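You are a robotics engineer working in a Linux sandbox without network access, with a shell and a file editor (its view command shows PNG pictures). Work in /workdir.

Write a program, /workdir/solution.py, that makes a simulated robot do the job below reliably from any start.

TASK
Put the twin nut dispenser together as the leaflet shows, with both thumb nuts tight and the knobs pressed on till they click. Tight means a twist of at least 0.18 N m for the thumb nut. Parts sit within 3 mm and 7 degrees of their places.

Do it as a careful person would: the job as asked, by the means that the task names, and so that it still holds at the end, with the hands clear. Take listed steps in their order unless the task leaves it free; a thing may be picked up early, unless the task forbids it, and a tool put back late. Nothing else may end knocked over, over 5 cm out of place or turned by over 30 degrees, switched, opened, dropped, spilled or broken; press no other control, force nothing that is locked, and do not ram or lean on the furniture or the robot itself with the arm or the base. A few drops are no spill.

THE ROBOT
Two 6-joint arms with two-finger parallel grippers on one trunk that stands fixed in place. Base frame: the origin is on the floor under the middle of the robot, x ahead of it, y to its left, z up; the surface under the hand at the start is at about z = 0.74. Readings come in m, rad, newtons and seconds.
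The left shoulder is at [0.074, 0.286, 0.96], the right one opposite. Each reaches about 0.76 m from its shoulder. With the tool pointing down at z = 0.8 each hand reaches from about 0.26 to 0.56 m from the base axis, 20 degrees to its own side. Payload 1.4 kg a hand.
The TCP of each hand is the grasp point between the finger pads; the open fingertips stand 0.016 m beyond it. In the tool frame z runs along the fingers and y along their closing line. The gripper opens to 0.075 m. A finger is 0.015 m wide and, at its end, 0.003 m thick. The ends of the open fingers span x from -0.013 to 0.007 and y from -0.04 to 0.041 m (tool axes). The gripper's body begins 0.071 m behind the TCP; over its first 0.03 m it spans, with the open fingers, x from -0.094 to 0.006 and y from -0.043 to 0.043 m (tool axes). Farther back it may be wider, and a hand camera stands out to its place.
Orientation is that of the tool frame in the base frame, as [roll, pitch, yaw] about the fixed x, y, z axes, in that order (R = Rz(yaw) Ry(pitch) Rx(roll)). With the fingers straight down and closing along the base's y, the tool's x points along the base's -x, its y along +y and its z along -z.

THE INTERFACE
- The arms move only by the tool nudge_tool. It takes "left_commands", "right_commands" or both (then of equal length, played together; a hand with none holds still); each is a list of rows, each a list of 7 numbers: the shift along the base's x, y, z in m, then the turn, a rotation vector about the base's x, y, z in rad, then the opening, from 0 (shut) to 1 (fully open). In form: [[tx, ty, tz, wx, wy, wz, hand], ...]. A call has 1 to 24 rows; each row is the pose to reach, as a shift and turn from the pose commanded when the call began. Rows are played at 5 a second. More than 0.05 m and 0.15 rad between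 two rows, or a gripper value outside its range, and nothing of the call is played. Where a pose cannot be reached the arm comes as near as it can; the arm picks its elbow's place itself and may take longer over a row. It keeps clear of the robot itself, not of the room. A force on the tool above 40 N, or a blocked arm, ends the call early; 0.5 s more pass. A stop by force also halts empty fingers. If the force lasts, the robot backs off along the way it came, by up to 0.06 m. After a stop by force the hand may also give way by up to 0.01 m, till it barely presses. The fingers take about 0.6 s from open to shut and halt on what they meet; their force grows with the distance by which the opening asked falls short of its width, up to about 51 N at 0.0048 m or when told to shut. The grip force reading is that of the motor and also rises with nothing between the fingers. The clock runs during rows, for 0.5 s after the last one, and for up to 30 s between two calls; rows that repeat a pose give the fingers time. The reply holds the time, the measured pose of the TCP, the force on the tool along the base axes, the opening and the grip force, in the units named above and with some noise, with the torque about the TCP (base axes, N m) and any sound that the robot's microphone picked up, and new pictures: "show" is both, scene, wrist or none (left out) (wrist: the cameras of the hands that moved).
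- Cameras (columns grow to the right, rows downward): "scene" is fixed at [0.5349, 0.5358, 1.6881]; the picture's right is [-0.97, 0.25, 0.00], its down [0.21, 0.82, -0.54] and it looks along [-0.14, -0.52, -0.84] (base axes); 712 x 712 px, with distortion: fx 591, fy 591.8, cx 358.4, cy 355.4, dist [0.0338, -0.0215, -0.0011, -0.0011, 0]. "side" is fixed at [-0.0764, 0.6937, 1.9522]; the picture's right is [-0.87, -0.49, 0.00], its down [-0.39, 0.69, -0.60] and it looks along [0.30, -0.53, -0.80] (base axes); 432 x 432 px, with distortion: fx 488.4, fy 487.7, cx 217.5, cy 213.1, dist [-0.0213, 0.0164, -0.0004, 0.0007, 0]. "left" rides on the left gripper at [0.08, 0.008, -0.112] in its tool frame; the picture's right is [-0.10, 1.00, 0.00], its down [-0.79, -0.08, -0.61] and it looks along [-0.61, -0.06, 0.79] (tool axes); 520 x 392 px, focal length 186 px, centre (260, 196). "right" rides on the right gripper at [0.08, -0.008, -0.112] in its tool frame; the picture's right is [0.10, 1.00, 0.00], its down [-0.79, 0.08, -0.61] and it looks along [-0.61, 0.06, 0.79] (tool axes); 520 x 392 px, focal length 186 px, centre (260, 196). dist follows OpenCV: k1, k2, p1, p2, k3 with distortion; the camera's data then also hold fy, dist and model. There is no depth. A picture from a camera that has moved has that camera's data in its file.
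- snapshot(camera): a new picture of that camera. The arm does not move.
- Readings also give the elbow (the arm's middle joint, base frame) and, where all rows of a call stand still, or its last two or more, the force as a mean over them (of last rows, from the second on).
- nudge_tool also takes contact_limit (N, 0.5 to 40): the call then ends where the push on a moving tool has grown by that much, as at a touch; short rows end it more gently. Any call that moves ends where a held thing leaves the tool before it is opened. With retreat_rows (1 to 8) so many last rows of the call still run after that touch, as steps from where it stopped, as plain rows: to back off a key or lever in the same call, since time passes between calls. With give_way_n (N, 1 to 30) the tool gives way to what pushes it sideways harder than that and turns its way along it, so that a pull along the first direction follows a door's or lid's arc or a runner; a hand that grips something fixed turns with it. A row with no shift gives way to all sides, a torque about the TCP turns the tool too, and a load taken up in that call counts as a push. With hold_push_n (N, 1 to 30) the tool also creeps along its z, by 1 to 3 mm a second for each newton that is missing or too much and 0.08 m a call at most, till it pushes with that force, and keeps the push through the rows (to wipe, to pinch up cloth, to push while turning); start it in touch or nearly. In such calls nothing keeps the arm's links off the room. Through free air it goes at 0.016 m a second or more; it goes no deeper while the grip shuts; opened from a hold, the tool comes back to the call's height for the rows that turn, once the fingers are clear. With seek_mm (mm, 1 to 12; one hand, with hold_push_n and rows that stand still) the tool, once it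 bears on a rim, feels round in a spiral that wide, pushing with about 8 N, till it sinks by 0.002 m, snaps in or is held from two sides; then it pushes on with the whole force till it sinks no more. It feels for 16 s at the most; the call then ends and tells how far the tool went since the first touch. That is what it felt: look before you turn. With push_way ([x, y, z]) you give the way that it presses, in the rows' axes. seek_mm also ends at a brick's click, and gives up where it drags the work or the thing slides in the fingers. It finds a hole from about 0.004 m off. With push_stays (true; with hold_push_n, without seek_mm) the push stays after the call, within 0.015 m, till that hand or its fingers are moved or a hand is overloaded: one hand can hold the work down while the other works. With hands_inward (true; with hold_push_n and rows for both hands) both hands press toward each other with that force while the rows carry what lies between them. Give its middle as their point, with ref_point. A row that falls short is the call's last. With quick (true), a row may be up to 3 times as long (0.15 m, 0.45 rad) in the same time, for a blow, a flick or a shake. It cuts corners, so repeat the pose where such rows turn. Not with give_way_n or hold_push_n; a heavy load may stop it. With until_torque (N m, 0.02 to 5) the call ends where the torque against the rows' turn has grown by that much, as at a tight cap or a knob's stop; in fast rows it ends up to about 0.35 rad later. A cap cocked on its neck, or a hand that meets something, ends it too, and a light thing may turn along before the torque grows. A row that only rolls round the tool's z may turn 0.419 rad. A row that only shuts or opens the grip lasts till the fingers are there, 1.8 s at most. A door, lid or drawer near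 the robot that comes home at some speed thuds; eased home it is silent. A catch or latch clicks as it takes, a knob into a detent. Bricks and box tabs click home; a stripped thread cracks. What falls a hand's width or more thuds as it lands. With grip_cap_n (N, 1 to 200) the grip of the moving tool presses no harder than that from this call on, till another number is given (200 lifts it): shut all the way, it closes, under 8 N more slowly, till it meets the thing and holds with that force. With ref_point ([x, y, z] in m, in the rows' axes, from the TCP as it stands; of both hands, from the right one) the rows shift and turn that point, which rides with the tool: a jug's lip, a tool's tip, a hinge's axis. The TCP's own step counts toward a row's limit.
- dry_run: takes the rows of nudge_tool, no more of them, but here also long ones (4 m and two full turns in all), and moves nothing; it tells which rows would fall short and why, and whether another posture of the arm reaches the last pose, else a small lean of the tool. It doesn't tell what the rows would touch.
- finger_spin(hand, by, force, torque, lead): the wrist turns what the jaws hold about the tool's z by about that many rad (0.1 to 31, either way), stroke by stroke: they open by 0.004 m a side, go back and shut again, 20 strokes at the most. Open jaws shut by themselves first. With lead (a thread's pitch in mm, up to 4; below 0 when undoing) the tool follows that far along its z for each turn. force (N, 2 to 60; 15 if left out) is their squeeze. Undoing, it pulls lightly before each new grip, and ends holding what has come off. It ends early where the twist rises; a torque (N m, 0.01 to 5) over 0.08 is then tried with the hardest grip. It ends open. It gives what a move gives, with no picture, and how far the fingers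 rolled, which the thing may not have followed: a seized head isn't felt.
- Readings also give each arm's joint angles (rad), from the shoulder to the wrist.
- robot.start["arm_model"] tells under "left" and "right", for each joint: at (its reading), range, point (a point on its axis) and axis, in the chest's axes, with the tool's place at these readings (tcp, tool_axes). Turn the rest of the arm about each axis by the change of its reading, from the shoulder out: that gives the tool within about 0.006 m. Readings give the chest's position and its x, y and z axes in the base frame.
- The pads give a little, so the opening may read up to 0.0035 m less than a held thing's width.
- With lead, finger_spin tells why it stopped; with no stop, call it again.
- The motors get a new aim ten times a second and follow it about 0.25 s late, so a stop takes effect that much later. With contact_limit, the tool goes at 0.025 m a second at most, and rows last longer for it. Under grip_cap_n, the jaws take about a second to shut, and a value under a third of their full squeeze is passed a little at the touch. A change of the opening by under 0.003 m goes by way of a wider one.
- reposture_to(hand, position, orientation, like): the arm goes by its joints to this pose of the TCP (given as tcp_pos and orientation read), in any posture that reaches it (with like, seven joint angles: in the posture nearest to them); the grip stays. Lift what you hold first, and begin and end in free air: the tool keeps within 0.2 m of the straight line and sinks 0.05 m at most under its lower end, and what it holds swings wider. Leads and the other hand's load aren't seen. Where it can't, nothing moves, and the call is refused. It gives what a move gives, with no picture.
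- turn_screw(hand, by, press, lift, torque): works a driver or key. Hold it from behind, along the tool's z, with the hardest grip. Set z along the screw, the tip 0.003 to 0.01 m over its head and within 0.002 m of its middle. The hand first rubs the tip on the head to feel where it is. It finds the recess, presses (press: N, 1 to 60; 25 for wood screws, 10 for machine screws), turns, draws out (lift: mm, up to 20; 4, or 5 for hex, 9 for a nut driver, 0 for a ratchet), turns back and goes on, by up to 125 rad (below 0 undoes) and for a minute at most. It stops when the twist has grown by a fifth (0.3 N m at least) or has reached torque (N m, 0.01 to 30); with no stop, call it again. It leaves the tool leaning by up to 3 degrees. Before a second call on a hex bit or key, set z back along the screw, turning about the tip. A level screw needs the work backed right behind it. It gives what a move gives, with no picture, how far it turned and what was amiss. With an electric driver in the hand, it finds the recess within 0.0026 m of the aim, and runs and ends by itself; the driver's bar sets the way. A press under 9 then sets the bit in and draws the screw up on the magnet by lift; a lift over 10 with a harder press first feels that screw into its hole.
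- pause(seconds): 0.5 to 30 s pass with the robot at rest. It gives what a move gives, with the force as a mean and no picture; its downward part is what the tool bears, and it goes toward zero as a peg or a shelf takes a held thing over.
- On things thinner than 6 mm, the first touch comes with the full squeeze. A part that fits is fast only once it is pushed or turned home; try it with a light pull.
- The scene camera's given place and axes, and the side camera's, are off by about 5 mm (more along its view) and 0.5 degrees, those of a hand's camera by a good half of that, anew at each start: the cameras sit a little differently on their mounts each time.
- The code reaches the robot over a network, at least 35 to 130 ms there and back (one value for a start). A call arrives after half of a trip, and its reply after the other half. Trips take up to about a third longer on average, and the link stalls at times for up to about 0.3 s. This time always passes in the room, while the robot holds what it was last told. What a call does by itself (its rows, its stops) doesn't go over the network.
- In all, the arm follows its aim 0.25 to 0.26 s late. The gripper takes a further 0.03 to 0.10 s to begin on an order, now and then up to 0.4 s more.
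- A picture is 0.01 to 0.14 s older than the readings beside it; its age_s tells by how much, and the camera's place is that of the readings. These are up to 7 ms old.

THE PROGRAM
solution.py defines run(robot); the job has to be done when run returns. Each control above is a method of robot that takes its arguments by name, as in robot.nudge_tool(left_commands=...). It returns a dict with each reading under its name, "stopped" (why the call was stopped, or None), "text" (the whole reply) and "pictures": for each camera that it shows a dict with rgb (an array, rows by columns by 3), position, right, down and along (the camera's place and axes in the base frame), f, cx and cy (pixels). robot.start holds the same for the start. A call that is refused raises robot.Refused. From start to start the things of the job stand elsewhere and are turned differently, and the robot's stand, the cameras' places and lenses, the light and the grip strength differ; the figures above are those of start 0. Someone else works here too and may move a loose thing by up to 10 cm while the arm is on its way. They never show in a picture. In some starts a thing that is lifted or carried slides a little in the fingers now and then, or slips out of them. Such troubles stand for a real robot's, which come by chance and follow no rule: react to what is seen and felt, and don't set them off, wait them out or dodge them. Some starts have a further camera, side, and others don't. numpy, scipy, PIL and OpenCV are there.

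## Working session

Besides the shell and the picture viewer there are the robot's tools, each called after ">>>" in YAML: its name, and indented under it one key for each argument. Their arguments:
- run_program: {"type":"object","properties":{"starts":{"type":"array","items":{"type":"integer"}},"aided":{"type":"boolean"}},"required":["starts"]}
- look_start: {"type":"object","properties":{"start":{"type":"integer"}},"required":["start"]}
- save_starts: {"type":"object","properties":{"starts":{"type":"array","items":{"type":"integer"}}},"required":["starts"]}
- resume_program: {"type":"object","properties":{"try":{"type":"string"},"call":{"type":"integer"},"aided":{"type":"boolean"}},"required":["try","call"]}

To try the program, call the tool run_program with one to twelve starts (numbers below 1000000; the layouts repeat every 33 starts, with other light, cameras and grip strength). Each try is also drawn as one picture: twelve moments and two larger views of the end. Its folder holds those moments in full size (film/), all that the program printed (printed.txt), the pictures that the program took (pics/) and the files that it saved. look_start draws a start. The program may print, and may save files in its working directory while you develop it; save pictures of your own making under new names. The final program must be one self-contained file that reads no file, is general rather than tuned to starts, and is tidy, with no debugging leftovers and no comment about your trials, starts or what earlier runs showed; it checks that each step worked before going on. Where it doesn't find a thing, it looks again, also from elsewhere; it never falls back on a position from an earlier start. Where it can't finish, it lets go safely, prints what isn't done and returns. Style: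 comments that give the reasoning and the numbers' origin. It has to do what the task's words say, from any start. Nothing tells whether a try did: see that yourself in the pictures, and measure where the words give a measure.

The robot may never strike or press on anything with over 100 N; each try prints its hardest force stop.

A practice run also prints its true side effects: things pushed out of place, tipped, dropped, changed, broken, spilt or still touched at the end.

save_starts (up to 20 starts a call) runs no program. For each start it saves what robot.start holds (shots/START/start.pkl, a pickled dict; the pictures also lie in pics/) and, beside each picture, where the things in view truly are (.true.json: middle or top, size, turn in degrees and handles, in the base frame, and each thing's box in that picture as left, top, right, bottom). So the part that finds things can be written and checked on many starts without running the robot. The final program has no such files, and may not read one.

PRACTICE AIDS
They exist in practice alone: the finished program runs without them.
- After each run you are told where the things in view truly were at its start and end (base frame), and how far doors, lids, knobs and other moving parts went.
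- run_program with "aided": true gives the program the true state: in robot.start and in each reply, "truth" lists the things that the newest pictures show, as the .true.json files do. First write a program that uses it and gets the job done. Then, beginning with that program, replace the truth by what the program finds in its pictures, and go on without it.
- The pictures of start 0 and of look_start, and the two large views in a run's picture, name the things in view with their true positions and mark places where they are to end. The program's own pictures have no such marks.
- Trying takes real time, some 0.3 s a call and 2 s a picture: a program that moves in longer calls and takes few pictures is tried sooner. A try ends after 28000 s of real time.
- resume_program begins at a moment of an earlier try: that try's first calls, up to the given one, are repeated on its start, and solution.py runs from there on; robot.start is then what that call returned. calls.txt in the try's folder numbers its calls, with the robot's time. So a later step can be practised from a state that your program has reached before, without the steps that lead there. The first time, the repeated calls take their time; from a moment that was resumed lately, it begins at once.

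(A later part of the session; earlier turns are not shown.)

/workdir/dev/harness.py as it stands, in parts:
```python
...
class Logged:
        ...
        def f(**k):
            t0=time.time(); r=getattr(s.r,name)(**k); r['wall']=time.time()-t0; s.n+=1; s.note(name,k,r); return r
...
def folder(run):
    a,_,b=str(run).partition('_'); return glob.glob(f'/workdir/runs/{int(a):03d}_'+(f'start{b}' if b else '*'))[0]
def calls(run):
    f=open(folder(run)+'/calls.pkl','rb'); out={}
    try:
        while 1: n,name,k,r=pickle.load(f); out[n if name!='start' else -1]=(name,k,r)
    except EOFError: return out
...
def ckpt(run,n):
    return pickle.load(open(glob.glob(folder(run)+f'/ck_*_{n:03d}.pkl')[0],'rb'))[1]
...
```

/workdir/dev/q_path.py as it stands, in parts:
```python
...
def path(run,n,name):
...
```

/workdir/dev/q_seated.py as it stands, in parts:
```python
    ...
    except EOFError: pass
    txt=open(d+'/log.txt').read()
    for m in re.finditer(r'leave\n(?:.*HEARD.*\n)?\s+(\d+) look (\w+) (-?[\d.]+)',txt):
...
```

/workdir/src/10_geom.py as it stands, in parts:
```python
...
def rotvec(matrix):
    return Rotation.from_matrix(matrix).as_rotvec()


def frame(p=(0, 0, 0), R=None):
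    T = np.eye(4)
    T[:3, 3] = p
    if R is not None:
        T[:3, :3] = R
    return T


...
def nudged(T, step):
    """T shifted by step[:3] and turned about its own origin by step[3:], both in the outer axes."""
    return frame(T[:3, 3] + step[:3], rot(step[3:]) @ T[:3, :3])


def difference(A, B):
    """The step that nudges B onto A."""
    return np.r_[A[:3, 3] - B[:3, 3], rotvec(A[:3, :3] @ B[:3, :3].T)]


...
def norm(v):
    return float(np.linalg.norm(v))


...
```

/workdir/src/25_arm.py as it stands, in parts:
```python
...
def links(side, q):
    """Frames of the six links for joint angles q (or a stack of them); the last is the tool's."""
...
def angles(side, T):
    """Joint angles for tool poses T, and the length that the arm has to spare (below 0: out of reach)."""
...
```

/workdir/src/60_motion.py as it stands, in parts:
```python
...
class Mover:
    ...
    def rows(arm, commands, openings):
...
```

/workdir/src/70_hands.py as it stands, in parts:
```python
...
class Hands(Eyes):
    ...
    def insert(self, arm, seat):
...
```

```bash
cd /workdir && cat dev/e25.py | head -40; cat dev/t_cmd.py | head -30; grep -n -A1 reposture runs/025_start17/calls.txt | cut -c1-260 | head; cat /tmp/c.py
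```

```text
from ex import *
GRIPS[STAND]=[g for yaw in(90,-90) for g in leaning(0,30,tip=17,width=51,yaw=yaw,gap=9)]
HANDLING[STAND]=(200,1,1)
class E(X):
    def weigh(s,arm,txt):
        J=arm.steering(frame(arm.pose()[:3,3]))
        tau=(arm.command-arm.q-arm.sag)*STIFFNESS
        say(txt,'cmd-q-sag',f((arm.command-arm.q-arm.sag)*1e3),'Jz',f(J[2],3),'tau',f(tau,2),'F',s.reply[arm.name+'_wrist_force'],s.reply[arm.name+'_moment'],'z %.1f'%(arm.pose()[2,3]*1e3),'w %.1f'%(arm.width*1e3))
    def assemble(s):
        s.survey(); w=s.world; st=w.stand
        say('stand',f(st.pose()[:3,3],3),yaw_of(st.pose())/DEG,s.true(st))
        t=s.true(st)
        if t and abs(wrap(t['yaw']*DEG-yaw_of(st.pose())))>1: say('WRONG WAY'); w.lay(st,true_bodies([t])[0][1],4,2)
        # reposture test
        arm=w.arms['right']; s.park(*w.arms.values())
        for k in range(2):
            s.follow(arm,[arm.q+np.array([.1,.1,-.1,.1,.1,.1])*(1-2*k)],.4); s.weigh(arm,'free')
            T=links(arm.side,arm.command)[5]; q0=arm.q.copy()
            r=s.robot.reposture_to(hand='right',position=T[:3,3].tolist(),orientation=Rotation.from_matrix(T[:3,:3]).as_euler('xyz').tolist()) if k==0 else s.robot.reposture_to(hand='right',position=(T[:3,3]+[0,0,.02]).tolist(),orientation=Rotation.from_matrix(T[:3,:3]).as_euler('xyz').tolist())
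            say(r['text'][:400]); s.reply=r; w.read(r)
            if k: arm.command=angles(arm.side,shifted(T,.02*EZ))[0]
            say('moved',f((arm.q-q0)*1e3)); s.weigh(arm,'after reposture')
            for j in 1,-1: s.play(arm,[arm.command+j*np.array([.05,.05,-.05,.05,.05,.05])]*2); s.weigh(arm,'jog')
        # stand
        plan=Carriage(w,st,[]); k=(plan.taking+plan.own).argmin(); arm,grip=plan.holds[k]; say('stand grip',arm.name,grip.tilt,plan.taking[k])
        s.approach(arm,st,grip); s.weigh(arm,'open'); s.fingers(arm,0,grip_cap_n=200); s.weigh(arm,'shut')
        w.belief.attach(st,arm,st.pose()); arm.held,arm.grip=st,grip; q0=arm.q.copy(); T0=arm.pose(); J=arm.steering(frame(st.middle()))
        for W in 4,8,12,16:
            s.play(arm,[arm.solve(shifted(T0,.012*EZ))[0]+arm.sag+W*J[2]/STIFFNESS]*2,show='both'); s.weigh(arm,'W %d'%W); say('   ',s.true(st))
            if arm.pose()[2,3]-T0[2,3]>.015: break
        s.watch(arm,.5); s.look('scene')
        for dz in .06,.03,.06:
            s.play(arm,np.linspace(arm.command,arm.solve(shifted(T0,dz*EZ))[0]+arm.sag+W*J[2]/STIFFNESS,4)[[1,2,3,3]],show='both'); s.weigh(arm,'dz %.2f'%dz); say('   ',s.true(st))
        s.watch(arm,.5); s.look('scene')
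        arm.sag=arm.sag+(W-4)*J[2]/STIFFNESS; P=st.pose(); goal=frame(P[:3,3])@hinge(2,40*DEG*arm.side)@frame(R=P[:3,:3])
        s.line(arm,shifted(goal,.02*EZ)@inverse(st.local),speed=.3,show='both'); s.weigh(arm,'turned'); s.watch(arm,.5); s.look('scene'); say('   ',s.true(st))
        goal=planar(*goal[:2,3],TABLE,yaw_of(goal))
        s.line(arm,goal@inverse(st.local),speed=.2,free=False); arm.sag=arm.sag-(W-4)*J[2]/STIFFNESS
        s.play(arm,np.linspace(arm.command,arm.solve(goal@inverse(st.local))[0]+arm.sag,4)); s.weigh(arm,'down')
        s.let_go(arm); w.lay(st,goal,5,3); s.withdraw(arm,show='both'); s.look(arm.name,st); s.look('scene')
from harness import *
def series(run,side):
    C=calls(run); a=Arm(side,C[-1][2]); cmd=a.told.copy(); out=[]
    for n in sorted(C):
        name,k,r=C[n]
        if side+'_commands' not in k: continue
        a.read(r); rows=np.array(k[side+'_commands']); cmd=nudged(cmd,rows[-1,:6])
        if r['stopped']: cmd=a.told.copy()
        J=adjoint(frame(-a.told[:3,3]))@a.screws(a.q); tau=J.T@np.r_[r[side+'_wrist_force'],r[side+'_moment']]
        c=angles(a.side,cmd)[0]; est=links(a.side,a.q-tau/STIFFNESS)[5]
        out.append((n,c-a.q,tau,difference(est,cmd),bool(r['stopped']),a.q.copy()))
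    return out
if __name__=='__main__':
  for run,side in ('024_0','right'),('024_9','left'),('024_8','right'),('024_1','right'):
    o=series(run,side); d=np.array([x[1] for x in o]); t=np.array([x[2] for x in o]); D=np.array([x[3] for x in o])*[1e3,1e3,1e3,57,57,57]
    fit=[np.polyfit(d[:,j],t[:,j],1) for j in range(6)]
    print(run,side,'K',np.array([f[0] for f in fit]).round(1),'off mrad',np.array([f[1]/f[0]*1e3 for f in fit]).round(1),'res mrad',np.array([np.std(t[:,j]-np.polyval(fit[j],d[:,j]))/STIFFNESS[j]*1e3 for j in range(6)]).round(1))
    print('   cart mean',D.mean(0).round(1),'sd',D.std(0).round(1))
  o=series('024_1','left')
  for i in range(0,len(o),25): print(o[i][0],(np.median([x[3] for x in o[i:i+25]],0)*[1e3,1e3,1e3,57,57,57]).round(1),[x[0] for x in o[i:i+25] if x[4]])
11:11 33.9 s reposture_to
12-12 34.6 s nudge_tool
--
15:15 38.0 s reposture_to
16-16 39.1 s nudge_tool
import sys; sys.path.insert(0,'/workdir/dev')
from harness import *
def show(run,a,b,arm):
    C=calls(run)
    for n in range(a,b+1):
        name,k,r=C[n]; rows=np.array(k.get(arm+'_commands',[[0]*7]))
        if 'time_s' not in r: continue
        T=[t for t in (r.get('truth') or {}).get('things',[])] if isinstance(r.get('truth'),dict) else (r.get('truth') or [])
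        print(n,name[:5],len(rows),'last',rows[-1].round(3),{a:b for a,b in k.items() if 'comm' not in a},'t',r['time_s'],'p',r[arm+'_tcp_pos'],'w',r[arm+'_width'],'g',r[arm+'_grasp_force'],'F',r[arm+'_wrist_force'],r.get('heard'))
        if r.get('stopped'): print('    ',r['text'][:420].replace('\n',' | '))
if __name__=='__main__':
  for a in sys.argv[1:]:
    run,x,y,arm=a.split(':'); print('--',a); show(run,int(x),int(y),arm)
```

```bash
cd /workdir && cat > /tmp/stops.py <<'E'
import sys; sys.path.insert(0,'/workdir/dev')
from harness import *
import collections
C=collections.Counter()
for d in sorted(glob.glob('/workdir/runs/03[0-3]_*')):
    for l in open(d+'/log.txt') if os.path.exists(d+'/log.txt') else []:
        if 'STOP' in l:
            import re
            C[re.sub(r'[\d.]+|left|right','#',l.strip())]+=1
for k,v in C.most_common(): print(v,k)
E
python3 /tmp/stops.py
```

```text
10 STOP # stopped in row # (# hand): the held thing # the tool; the commanded pose is now the measured one
2 STOP # stopped in row # (# hand): the force on the tool passed its limit at # N (the readings are from after the stop); the commanded pose is now the measured one
```

```bash
cd /workdir && head -c 2600 runs/025_start17/log.txt; echo; cd dev && python3 t_cmd.py 2>&1 | head -12
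```

```text
survey stan:98 leaf:89 plat:96 lid:99 lid:97 hous:89 hous:98 whee:92 whee:93 hopp:86 hopp:82 rack:89 cup:88 cup:98 knob:96 knob:98 nut:99 nut:99 table [ 0.3    0.885 -0.665  0.645]
stand [0.560 0.034 0.740] 74.62924822119768 {'name': 'dispenser stand', 'centre': [0.58, 0.032, 0.795], 'size': [0.27, 0.113, 0.11], 'yaw': 74.0, 'tilt': 0, 'foot_top_z': [0.74, 0.85]}
free cmd-q-sag [8.3 11.3 -18.4 13.1 13.7 11.4] Jz [0.001 -0.181 -0.213 0.026 0.012 -0.004] tau [0.66 0.91 -1.47 0.13 0.14 0.11] F [-2.1, 0.4, -2.5] [-0.01, -0.08, 0.01] z 1056.0 w 75.0
time_s: 33.9
left_tcp_pos: [0.2271, 0.42, 1.0542]
left_orientation: [3.121, 0.22, -2.632]
left_wrist_force: [1.2, 1.7, 1.1]
left_moment: [-0.02, 0.01, 0.05]
left_width: 0.075
left_grasp_force: 0.1
left_joint angles: [-0.602, -0.239, 0.0, 1.721, 1.44, 1.571, -0.091]
left_elbow: [0.0249, 0.2761, 1.2162]
right_tcp_pos: [0.2388, -0.408, 1.0539]
right_orientation: [-3.07, 0.12, 2.562]
right_wrist_force
moved [1.4 0.1 -0.7 3.2 2.4 5.4]
after reposture cmd-q-sag [6.9 11.3 -17.8 9.9 11.2 6.0] Jz [0.001 -0.180 -0.213 0.027 0.012 -0.004] tau [0.55 0.90 -1.42 0.10 0.11 0.06] F [-1.8, -0.1, -2.4] [0.02, -0.06, 0.01] z 1056.2 w 75.0
jog cmd-q-sag [51.1 56.7 -64.8 57.7 53.2 53.1] Jz [0.001 -0.181 -0.212 0.028 0.013 -0.004] tau [4.08 4.53 -5.18 0.58 0.53 0.53] F [-2.3, 0.8, -2.8] [0.0, -0.04, 0.04] z 1056.2 w 75.0
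jog cmd-q-sag [40.0 35.4 -37.3 33.5 31.9 33.2] Jz [0.001 -0.180 -0.219 0.020 0.010 -0.003] tau [3.20 2.83 -2.98 0.34 0.32 0.33] F [1.5, -0.6, 2.0] [-0.04, 0.05, 0.01] z 1055.7 w 75.0
free cmd-q-sag [49.0 14.6 -25.2 12.4 36.6 29.8] Jz [0.002 -0.176 -0.251 -0.011 -0.010 0.003] tau [3.92 1.17 -2.01 0.12 0.37 0.30] F [1.8, -1.2, 2.5] [-0.02, 0.04, -0.06] z 1046.1 w 75.0
time_s: 38.0
left_tcp_pos: [0.2271, 0.4198, 1.054]
left_orientation: [3.121, 0.218, -2.632]
left_wrist_force: [1.3, 0.5, 1.2]
left_moment: [-0.04, 0.01, 0.03]
left_width: 0.075
left_grasp_force: 0.1
left_joint angles: [-0.602, -0.239, 0.0, 1.721, 1.44, 1.571, -0.091]
left_elbow: [0.0249, 0.2761, 1.2162]
right_tcp_pos: [0.2327, -0.4202, 1.0666]
right_orientation: [3.096, 0.283, 2.562]
right_wrist_f
moved [44.6 39.6 -117.0 69.5 30.9 25.9]
after reposture cmd-q-sag [4.5 1.1 -11.2 19.8 5.7 3.9] Jz [0.002 -0.181 -0.246 -0.013 -0.006 0.002] tau [0.36 0.09 -0.89 0.20 0.06 0.04] F [-1.8, 0.2, -1.8] [0.0, -0.04, 0.05] z 1067.1 w 75.0
jog cmd-q-sag [5.8 -0.9 -12.9 -0.1 6.0 7.4] Jz [0.001 -0.177 -0.228 0.005 0.000 -0.000] tau [0.46 -0.08 -1.04 -0.00 0.06 0.07] F [-3.5, -0.7, -1.9] [-0.01, -0.06, 0.0] z 1068.9 w 75.0
jog cmd-q-sag [-9.7 -19.9 18.9 -22.1 -20.9 -17.1] Jz
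024_0 right K [-48.6 -12.8 -38.7   1.7  -6.6  -2.3] off mrad [ 0.7  1.1 -5.9  9.  -6.7 10.2] res mrad [ 3.8  7.7  7.1 53.  14.9  7.5]
   cart mean [-1.8  0.8  1.8 -0.1  0.5  0.3] sd [12.8  7.5 11.6  2.   3.7  1. ]
024_9 left K [-22.4  -7.6 -42.9   8.5  -3.1  -1.4] off mrad [ -0.4  -2.8   3.1  -1.2   4.4 -10.5] res mrad [ 3.1  8.   8.3 56.5 10.4  7.9]
   cart mean [-2.8  1.  -0.4  0.2  0.7  0. ] sd [15.   7.4 10.2  2.1  4.2  0.8]
024_8 right K [-47.3 -20.4 -45.3   0.3  -3.7  -8.7] off mrad [ -0.4  -3.2  -2.7 467.  -19.    1.8] res mrad [ 5.1  9.8  7.  56.9 20.9  8.5]
   cart mean [ 3.   2.3  3.   0.3 -0.9  0.4] sd [12.9  8.3 15.2  2.1  4.   1.1]
024_1 right K [-26.7 -12.3 -40.3   5.7  -4.   -4.5] off mrad [-3.1 -0.5  0.8 18.1 -4.6 -7.2] res mrad [ 6.8  9.4  9.3 67.2 23.7 15. ]
   cart mean [ 4.   0.8  2.5  0.2 -1.   0.4] sd [15.8 11.4 16.7  3.   5.   1.1]
1 [-2.5 -1.3 -1.1 -0.3  0.7 -0. ] []
45 [-0.7 -2.4  4.2 -0.5  0.2 -0.1] []
199 [-0.2  0.1 -2.8  0.   0.3 -0.4] []
226 [ 8.2 -1.4 12.4 -0.8 -3.  -0.2] []
```

```bash
cd /workdir && python3 /tmp/c.py 025_17:10:17:right | cut -c1-330; cat > /tmp/j1.py <<'E'
import sys; sys.path.insert(0,'/workdir/dev')
from harness import *
C=calls('025_17')
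for n in 11,12,13: print(n,[l for l in C[n][2]['text'].split('\n') if not l.startswith(('left_','right_','chest'))])
E
python3 /tmp/j1.py | cut -c1-700
```

```text
-- 025_17:10:17:right
10 nudge 5 last [ 0.011  0.004  0.007 -0.032  0.146 -0.007  1.   ] {'show': 'none'} t 33.1 p [0.2393, -0.4084, 1.0537] w 0.075 g 0.1 F [-2.1, 0.4, -2.5] None
11 repos 1 last [0 0 0 0 0 0 0] {'hand': 'right', 'position': [0.23976004730018302, -0.4092499300505198, 1.0563715750865303], 'orientation': [-3.057690123210576, 0.1195314469142279, 2.5601075858968763]} t 33.9 p [0.2388, -0.408, 1.0539] w 0.075 g 0.1 F [-1.8, -0.1, -2.4] None
12 nudge 2 last [ 0.004  0.003  0.003 -0.021  0.06  -0.004  1.   ] {'show': 'none'} t 34.6 p [0.2392, -0.4082, 1.0538] w 0.075 g 0.1 F [-2.3, 0.8, -2.8] None
13 nudge 2 last [-0.004 -0.003 -0.003  0.021 -0.06   0.004  1.   ] {'show': 'none'} t 35.6 p [0.2364, -0.412, 1.0536] w 0.075 g 0.1 F [1.5, -0.6, 2.0] None
14 nudge 5 last [-0.01  -0.009 -0.009  0.022 -0.18   0.019  1.   ] {'show': 'none'} t 37.2 p [0.2256, -0.4213, 1.0454] w 0.075 g 0.0 F [1.8, -1.2, 2.5] None
15 repos 1 last [0 0 0 0 0 0 0] {'hand': 'right', 'position': [0.22946685812120501, -0.41846929161048735, 1.0678598881281265], 'orientation': [3.106105215772735, 0.2575569931829538, 2.5565977515827933]} t 38.0 p [0.2327, -0.4202, 1.0666] w 0.075 g 0.0 F [-1.8, 0.2, -1.8] None
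16 nudge 2 last [ 0.003  0.003  0.002 -0.001  0.063 -0.01   1.   ] {'show': 'none'} t 39.1 p [0.2313, -0.4144, 1.0676] w 0.075 g 0.1 F [-3.5, -0.7, -1.9] None
17 nudge 2 last [-0.003 -0.003 -0.002  0.001 -0.063  0.01   1.   ] {'show': 'none'} t 40.0 p [0.2295, -0.4185, 1.0693] w 0.075 g 0.1 F [1.6, -0.5, 1.8] None
11 ['time_s: 33.9']
12 ['time_s: 34.6', 'right hand out of reach, approached as far as the arm can: row 1 (row 1: joint 4 at its end (1 is at the shoulder); short by 0.006 m and 0.052 rad)', "right joints allow a turn about the tool's z of: [1.222, -1.222]"]
13 ['time_s: 35.6', "right joints allow a turn about the tool's z of: [2.094, -2.269]"]
```

```bash
cd /workdir && cat /tmp/q2.py; grep -n -E "STOP|regain|TROUBLE|^==" runs/033_start143/log.txt | cut -c1-150 | head -60
```

```text
import sys; sys.path.insert(0,'/workdir/dev')
from harness import *
out=[]
for d in sorted(glob.glob('/workdir/runs/033_*'))+sorted(glob.glob('/workdir/runs/027_*')):
    run=d.split('/')[-1].replace('start',''); C=calls(run)
    P=lambda r,a:frame(r[a+'_tcp_pos'],Rotation.from_euler('xyz',r[a+'_orientation']).as_matrix())
    cmd={a:P(C[-1][2],a) for a in('left','right')}
    for n,(name,k,r) in C.items():
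        for a,s in ('left',-1),('right',1):
            if a+'_commands' in k:
                cmd[a]=nudged(cmd[a],np.array(k[a+'_commands'][-1][:6]))
                if r['stopped']: cmd[a]=P(r,a); continue
                q=angles(s,P(r,a))[0]; c=angles(s,cmd[a])[0]
                out.append([int(run[4:]),n,s,*q,*(c-q),len(k[a+'_commands']),bool(k.get('quick')),norm(r[a+'_wrist_force'])])
np.save('/tmp/Q2.npy',np.array(out))
3:== cup call 9 t 35.9 cpu 14
18:== cup call 27 t 67.7 cpu 19
33:== bridge plate call 42 t 101.1 cpu 24
38:  STOP 48 stopped in row 10 (left hand): the held thing left the tool; the commanded pose is now the measured one
39:  TROUBLE 49 stopped in row 10 (left hand): the held thing left the tool; the commanded pose is now the measured one
42:    53 regain
43:== bridge plate call 53 t 129.6 cpu 27
59:== bridge plate call 74 t 166.4 cpu 33
64:  TROUBLE 82 the fingers missed the bridge plate
65:== bridge plate call 84 t 189.0 cpu 35
68:  TROUBLE 87 the fingers missed the bridge plate
69:== bridge plate call 89 t 198.3 cpu 36
73:  TROUBLE 93 the fingers missed the bridge plate
74:== bridge plate call 95 t 209.2 cpu 37
77:  TROUBLE 96 something has been moved
78:== bridge plate call 96 t 211.8 cpu 39
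93:== thumb nut call 116 t 241.5 cpu 44
107:== screw call 134 t 270.9 cpu 48
113:== thumb nut call 209 t 432.3 cpu 50
128:== screw call 227 t 466.4 cpu 53
131:  STOP 242 stopped in row 4 (right hand): the force on the tool passed its limit at 40 N (the readings are from after the stop); the commanded pos
132:  TROUBLE 243 stopped in row 4 (right hand): the force on the tool passed its limit at 40 N (the readings are from after the stop); the commanded 
134:    245 regain
135:== screw call 245 t 506.5 cpu 54
141:== housing call 308 t 644.7 cpu 55
163:== housing call 342 t 704.0 cpu 60
177:== paddle wheel call 358 t 735.3 cpu 65
195:== paddle wheel call 377 t 775.2 cpu 69
198:  TROUBLE 379 the paddle wheel lies otherwise than it seemed
199:== paddle wheel call 379 t 784.0 cpu 71
216:== knob call 398 t 816.5 cpu 75
237:== knob call 425 t 861.6 cpu 81
344:  TROUBLE 634 the knob does not go in
348:== knob call 638 t 1159.5 cpu 99
412:== hopper call 720 t 1290.4 cpu 110
416:  TROUBLE 728 the fingers do not get round the hopper
417:    730 regain
418:== hopper call 730 t 1313.1 cpu 111
433:== hopper call 744 t 1338.5 cpu 115
447:== red lid call 762 t 1375.8 cpu 118
484:== green lid call 817 t 1472.7 cpu 131
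498:== red ticket call 837 t 1509.7 cpu 135
516:== green ticket call 864 t 1552.8 cpu 140
```

```bash
cd /workdir && cat > /tmp/j2.py <<'E'
import sys; sys.path.insert(0,'/workdir/dev')
from harness import *
run=sys.argv[1]; a=sys.argv[2]; s=-1 if a=='left' else 1
C=calls(run)
P=lambda r,a:frame(r[a+'_tcp_pos'],Rotation.from_euler('xyz',r[a+'_orientation']).as_matrix())
cks={int(f[-7:-4]):f for f in glob.glob(folder(run)+'/ck_*.pkl')}
cmd=P(C[-1][2],a); rows=[]
for n,(name,k,r) in C.items():
    if a+'_commands' in k:
        cmd=nudged(cmd,np.array(k[a+'_commands'][-1][:6])); T=P(r,a)
        rows.append(np.r_[n,(cmd-T)[:3,3]*1e3,rotvec(T[:3,:3].T@cmd[:3,:3])/DEG,(angles(s,cmd)[0]-angles(s,T)[0])*1e3,angles(s,T)[0]])
        extra=[l for l in r['text'].split('\n') if not l.startswith(('left_','right_','chest','time_s','truth','{','[')) and 'joints allow' not in l]
        if extra and n>int(sys.argv[3]): print(n,str(extra)[:150])
    if n in cks:
        arm=ckpt(run,n)['world'].arms[a]; c=links(s,arm.command)[5]; d=difference(c,cmd)
        if rows: R=np.median(rows,0); print(n,len(rows),'pos',R[1:4].round(1),'rot',R[4:7].round(1),'dq',R[7:13].round(),'q',R[13:].round(1),'sag',(arm.sag*1e3).round(),'jump %.1f %.1f'%(norm(d[:3])*1e3,norm(d[3:])/DEG))
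        cmd=c; rows=[]
E
python3 /tmp/j2.py 033_143 left 9999
```

```text
9 7 pos [ 5.8 -2.2 -0.8] rot [ 0.4 -0.4 -0.5] dq [ -1.  13. -16.   0.  -7.   4.] q [-0.2  0.3  1.4  1.4  1.6 -0. ] sag [-3. -0. -1.  0.  0.  0.] jump 0.0 0.0
27 17 pos [ 0.1 -0.5 -7.1] rot [ 0.1  0.4 -0.1] dq [-2. 10.  0. -7. -0.  1.] q [0.4 0.9 1.1 0.8 1.6 0.1] sag [ -2. -10.   0.  -4.   0.   2.] jump 0.0 0.0
42 1 pos [-5.3 -2.4 -2.4] rot [0.4 1.  0.3] dq [-11.  -8.  14.  11. -10. -16.] q [-0.6 -0.3  1.8  1.4  1.6 -0. ] sag [-3. -2.  1. -3.  0. -1.] jump 0.0 0.0
53 9 pos [  8.6   6.5 -26.1] rot [0.1 1.5 1.8] dq [ -5.  38.   5. -39.  -6. -29.] q [0.6 0.6 1.7 0.8 1.8 0.5] sag [0. 0. 0. 0. 0. 0.] jump 41.8 3.3
84 8 pos [-1.1  2.  -4.1] rot [-0.5  0.9 -0.3] dq [-2.  9. -6. 11. -1.  6.] q [0.5 0.7 1.5 0.5 1.8 0.4] sag [-2.  7. -6. 17. -0.  1.] jump 0.0 0.0
89 5 pos [-1.5  1.9 -2.7] rot [-0.4  0.7  0.4] dq [ 1.  7.  0.  8.  9. -9.] q [0.6 0.6 1.6 0.3 1.9 0.4] sag [ -2.   7. -10.  22.   0.  -1.] jump 0.0 0.0
95 6 pos [-0.4  1.  11.1] rot [-0.2 -0.3 -0. ] dq [ -3. -20.  -9.  12.  -5.  -2.] q [0.5 0.6 1.8 0.  1.7 0.3] sag [ -2.   5. -13.  29.   1.  -0.] jump 0.0 0.0
96 1 pos [ -3.    3.1 -11.2] rot [-0.4  2.7  0.5] dq [ -5.  37. -32.  41. -10. -14.] q [0.4 0.7 1.1 0.8 1.5 0.3] sag [ -2.   8. -14.  26.   1.  -1.] jump 0.0 0.0
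116 19 pos [ 4.2 -2.3  8.4] rot [ 0.4 -0.9 -0. ] dq [  1.  -4. -22.   9.  -0.  -2.] q [0.5 0.8 1.1 0.9 1.7 0.5] sag [  1.   2. -18.  17.   0.  -6.] jump 0.0 0.0
134 17 pos [-0.9  1.4 -0.4] rot [-0.1  1.3  0.5] dq [  2.   8. -11.  12.   3.  -6.] q [ 0.3  0.7  1.4  0.7  1.5 -0.1] sag [  2.   6. -10.   8.   3.  -6.] jump 0.0 0.0
209 75 pos [-0.7  1.3  0.4] rot [-0.4  0.9  0.2] dq [ -8.  -5.  19. -15. -12. -15.] q [0.2 0.8 1.1 1.2 1.7 1.7] sag [ -8.  -4.   1.  -7. -20. -16.] jump 0.0 0.0
227 17 pos [-1.5  3.4 -3.2] rot [-0.1  1.3  0.5] dq [-4.  5. -9. 19. -2. -9.] q [0.7 0.8 1.2 0.4 1.6 0.1] sag [ -5.   1.  -8.  19. -12.  -8.] jump 0.0 0.0
245 1 pos [-8.8 -0.8 -6.1] rot [-0.7  2.3  0.2] dq [-12.   1.  23.  16.  11. -15.] q [-0.7 -0.3  1.7  1.4  1.6 -0. ] sag [ -6.   8.  -5.  14. -12.  -8.] jump 0.0 0.0
342 30 pos [-6.1  0.4 -9.9] rot [-0.6  2.2  0.5] dq [ 5.  9.  4. 15.  8.  2.] q [0.4 0.7 1.2 0.8 1.7 0.4] sag [ 3.  1. -1. 17.  9. -1.] jump 0.0 0.0
358 1 pos [-10.1  -2.7  -8.2] rot [-0.1  2.8  0.9] dq [-15.  -2.  34.  16.  -1. -31.] q [-0.6 -0.3  1.7  1.4  1.6  0. ] sag [ 1.  9.  3. 10. 11. -5.] jump 0.0 0.0
377 17 pos [-3.8  1.8 -4.5] rot [-0.9  1.1  0.2] dq [ 4. 12. -1. 18. 13. -1.] q [0.4 0.6 1.4 0.7 1.7 0.3] sag [ 2.  3. -3. 23. 12. -1.] jump 0.0 0.0
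379 1 pos [-11.9  -3.3  -7.8] rot [-0.1  3.   0.9] dq [-18.  -5.  34.  23.  -2. -33.] q [-0.6 -0.3  1.7  1.4  1.6  0. ] sag [-1.  7.  1. 18. 13. -6.] jump 0.0 0.0
638 194 pos [-3.6 -0.7 -0.1] rot [-1.6  2.5  0.5] dq [  22.   44.   16. -102.   49.   -1.] q [ 0.7  0.5  2.5 -1.1  1.6 -2. ] sag [ 25.  18.  17. -48.  46.  -0.] jump 0.0 0.0
720 1 pos [-11.4  -0.6  -0.7] rot [-1.2  1.9 -0.7] dq [-15.  -5.   4.  34.  18.  -1.] q [-0.6 -0.3  1.8  1.4  1.6 -0. ] sag [ 21.  16.  18. -41.  46.  -0.] jump 0.0 0.0
730 8 pos [-7.   3.6  1.9] rot [-0.1  0.4  0.4] dq [-13.  -9.   0.  21.  -5. -19.] q [-0.6  0.9  1.2  0.6  1.7  0.2] sag [0. 0. 0. 0. 0. 0.] jump 7.9 1.4
744 13 pos [ 3.  -2.5 -3. ] rot [-0.1  0.4 -0.9] dq [  2.  10. -11.   4.   0.  22.] q [0.4 0.3 1.4 0.6 1.7 0.3] sag [  3.   9. -16.  13.   2.  15.] jump 0.0 0.0
762 1 pos [-6.1 -6.1 -6.4] rot [ 0.8  2.  -0.2] dq [ -6.  -8.  31.  11. -15.  -3.] q [-0.7 -0.3  1.7  1.4  1.6 -0. ] sag [  2.  12. -12.   6.   0.  12.] jump 0.0 0.0
817 48 pos [-0.4 -2.2 -6.1] rot [-0.2  1.5 -0.2] dq [  3.  22. -15.  27.  -2.  13.] q [0.5 0.4 1.3 0.8 1.8 0.3] sag [  3.  15. -24.  16.  -2.  13.] jump 0.0 0.0
837 1 pos [-5.1 -6.8 -2.9] rot [0.6 2.1 0. ] dq [ 4. -1. 11. 26. -9.  3.] q [-0.7 -0.3  1.7  1.4  1.6 -0. ] sag [  4.  18. -20.  13.  -0.  13.] jump 0.0 0.0
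```

```bash
cd /workdir && sed -n '/^class Fit/,$p' src/30_vision.py; cat dev/replay.py
```

```text
class Fit:
    """Brings the belief into line with one picture. Afterwards, support[body] is the share of
    the body's outline that the picture shows, for those bodies of which a length (pixels) should be in view."""

    GOOD = 0.5

    def __init__(self, belief, view, bodies, others):
        self.belief, self.view, self.camera = belief, view, view.camera
        self.bodies, self.everything = bodies, [*bodies, *others]
        self.change, self.P = np.zeros(Belief.SIZE), belief.P
        self.trace()
        self.search()
        self.refine((2, 1.4))
        self.trace()
        self.support = {body: outline.support(view) for body, outline in self.outlines.items()}
        self.length = {body: outline.length[outline.plain].sum() for body, outline in self.outlines.items()}
        for body in [b for b in self.outlines if self.support[b] < self.GOOD]:
            del self.outlines[body]
        self.refine((1.2, 1))
        belief.P = self.P

    def trace(self):
        self.view.T = self.camera.pose()
        shapes = {body: body.shape() for body in self.everything}
        self.outlines = {}
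        for body in self.bodies:
            outline = Outline(self.view, *shapes[body], [shape for b, shape in shapes.items() if b is not body])
            if outline.length[outline.plain].sum() > 25:
                self.outlines[body] = outline

    def relative(self, body, pivot):
        """The body's motion against the camera, about the pivot."""
        return adjoint(frame(-pivot)) @ (body.motion() - self.camera.motion())

    def blur(self, body, P):
        """The doubt about where the body's outline is in the picture, in pixels."""
        G = self.outlines[body].gradient(self.view, np.zeros(3)) @ self.relative(body, np.zeros(3))
        return np.sqrt(((G @ P) * G).sum(1).mean())

    def search(self):
        """Where the doubt is too wide for the edges to be followed, searches: first for the camera
        (with all that it does not carry), then for each body that is still in doubt."""
        view, found = self.view, {}
        apart = [b for b in self.outlines if b.root() is not self.camera.root()]
        if apart and min(self.blur(b, self.P) for b in apart) > 1.5:
            pivot = view.T[:3, 3]
            spreads = [J @ self.P @ J.T for J in (self.relative(b, pivot) for b in apart)]
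            step = anneal(lambda s, sigma: sum(self.outlines[b].rate(view, s, pivot, sigma) for b in apart),
                          min(spreads, key=np.trace), (6, 4, 2.5))
            for body in apart:
                shift = self.outlines[body].gradient(view, pivot) @ step
                found[body] = self.evidence(body, shift, np.ones(len(shift)), 3.0)
            self.solve(found.values())
            self.trace()
        for body in sorted(self.outlines, key=lambda b: -self.outlines[b].length.sum()):
            blur = self.blur(body, self.P)
            if blur > 1.5:
                outline, pivot = self.outlines[body], body.middle()
                J = self.relative(body, pivot)
                step = anneal(lambda s, sigma: outline.rate(view, s, pivot, sigma), J @ self.P @ J.T,
                              (6, 4, 2.5, 1.5) if blur > 4 else (2.5, 1.5), 180)
                shift = outline.gradient(view, pivot) @ step
                found[body] = self.evidence(body, shift, np.ones(len(shift)), 1.5)
                self.solve(found.values())

    def evidence(self, body, shift, weight, slack):
        """What shifts of the body's outline say about the errors, as an information matrix and vector.

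        Neighbouring points err together, so a floor is set under the doubt: slack pixels for the
        whole outline, and as much for its swelling, which blur and sharpening bring about."""
        outline, pivot = self.outlines[body], body.middle()
        G = np.c_[outline.gradient(self.view, pivot), outline.outward]
        weight = weight * outline.length / 2
        H, g = G.T @ (G * weight[:, None]), G.T @ (weight * shift)
        H[6, 6] += 1 / (1.5 * slack) ** 2
        H, g = H[:6, :6] - np.outer(H[:6, 6], H[6, :6]) / H[6, 6], g[:6] - H[:6, 6] * g[6] / H[6, 6]
        pixel = slack * norm(pivot - self.view.T[:3, 3]) / self.view.f + 0.1 * MM
        # A held part looks the same in every picture, so what its size says of its distance must not add up.
        sight = np.r_[pivot - self.view.T[:3, 3], 0, 0, 0] * (0.05 if body.root() is self.camera.root() else 0.01)
        floor = np.diag(np.repeat([pixel, pixel / body.kind.radius], 3) ** 2) + np.outer(sight, sight)
        damp = np.linalg.inv(np.eye(6) + H @ floor)
        J = self.relative(body, pivot)
        information = J.T @ damp @ H @ J
        return information, J.T @ damp @ g + information @ self.change

    def solve(self, evidence):
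        self.P = self.belief.narrowed(sum((H for H, _ in evidence), np.zeros_like(self.P)))
        change = self.P @ sum((g for _, g in evidence), np.zeros(Belief.SIZE))
        self.belief.correct(change - self.change)
        self.change = change
        self.view.T = self.camera.pose()
        for body, outline in self.outlines.items():
            outline.update(self.view, body.pose())

    def refine(self, sigmas):
        for sigma in sigmas:
            self.solve([self.evidence(body, *outline.match(self.view, sigma), 0.2)
                        for body, outline in self.outlines.items()])
"""Re-runs the program on the recorded replies of a try, from one of its checkpoints."""
import ex
from ex import *
class End(BaseException): pass
class Replay:
    class Refused(Exception): pass
    def __init__(s,run,n,last):
        s.C=calls(run); s.n=n; s.nl=n; s.end=last; s.start=unpack(s.C[-1][2]); s.last=s.C[n][2]; s.t=0; s.truth=next((s.C[k][2]['truth'] for k in range(n,0,-1) if k in s.C and s.C[k][2].get('truth')),{})
    def __getattr__(s,name):
        def g(**k):
            if s.n>=s.end: raise End
            s.n+=1; nm,kk,r=s.C[s.n]
            if nm!=name or set(kk)-{'grip_cap_n'}!=set(k)-{'grip_cap_n'}: print('diverged at',s.n,name,list(k),nm,list(kk)); raise End
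            if r.get('truth'): s.truth=r['truth']
            if 'time_s' in r: s.last=r; s.nl=s.n
            return unpack(r)
        return g
def replay(run,n,last,cls=X):
    os.makedirs('/tmp/rp',exist_ok=True); os.chdir('/tmp/rp'); open('log.txt','w')
    r=Replay(run,n,last); j=cls(r); j.troubles=[]
    if n: vars(j).update(ckpt(run,n)); j.resumed=True; j.reply=r.last; j.pictures={}
    try: j.assemble()
    except End: pass
    return j
if __name__=='__main__':
    replay(sys.argv[1],int(sys.argv[2]),int(sys.argv[3])); print(open('log.txt').read())
```

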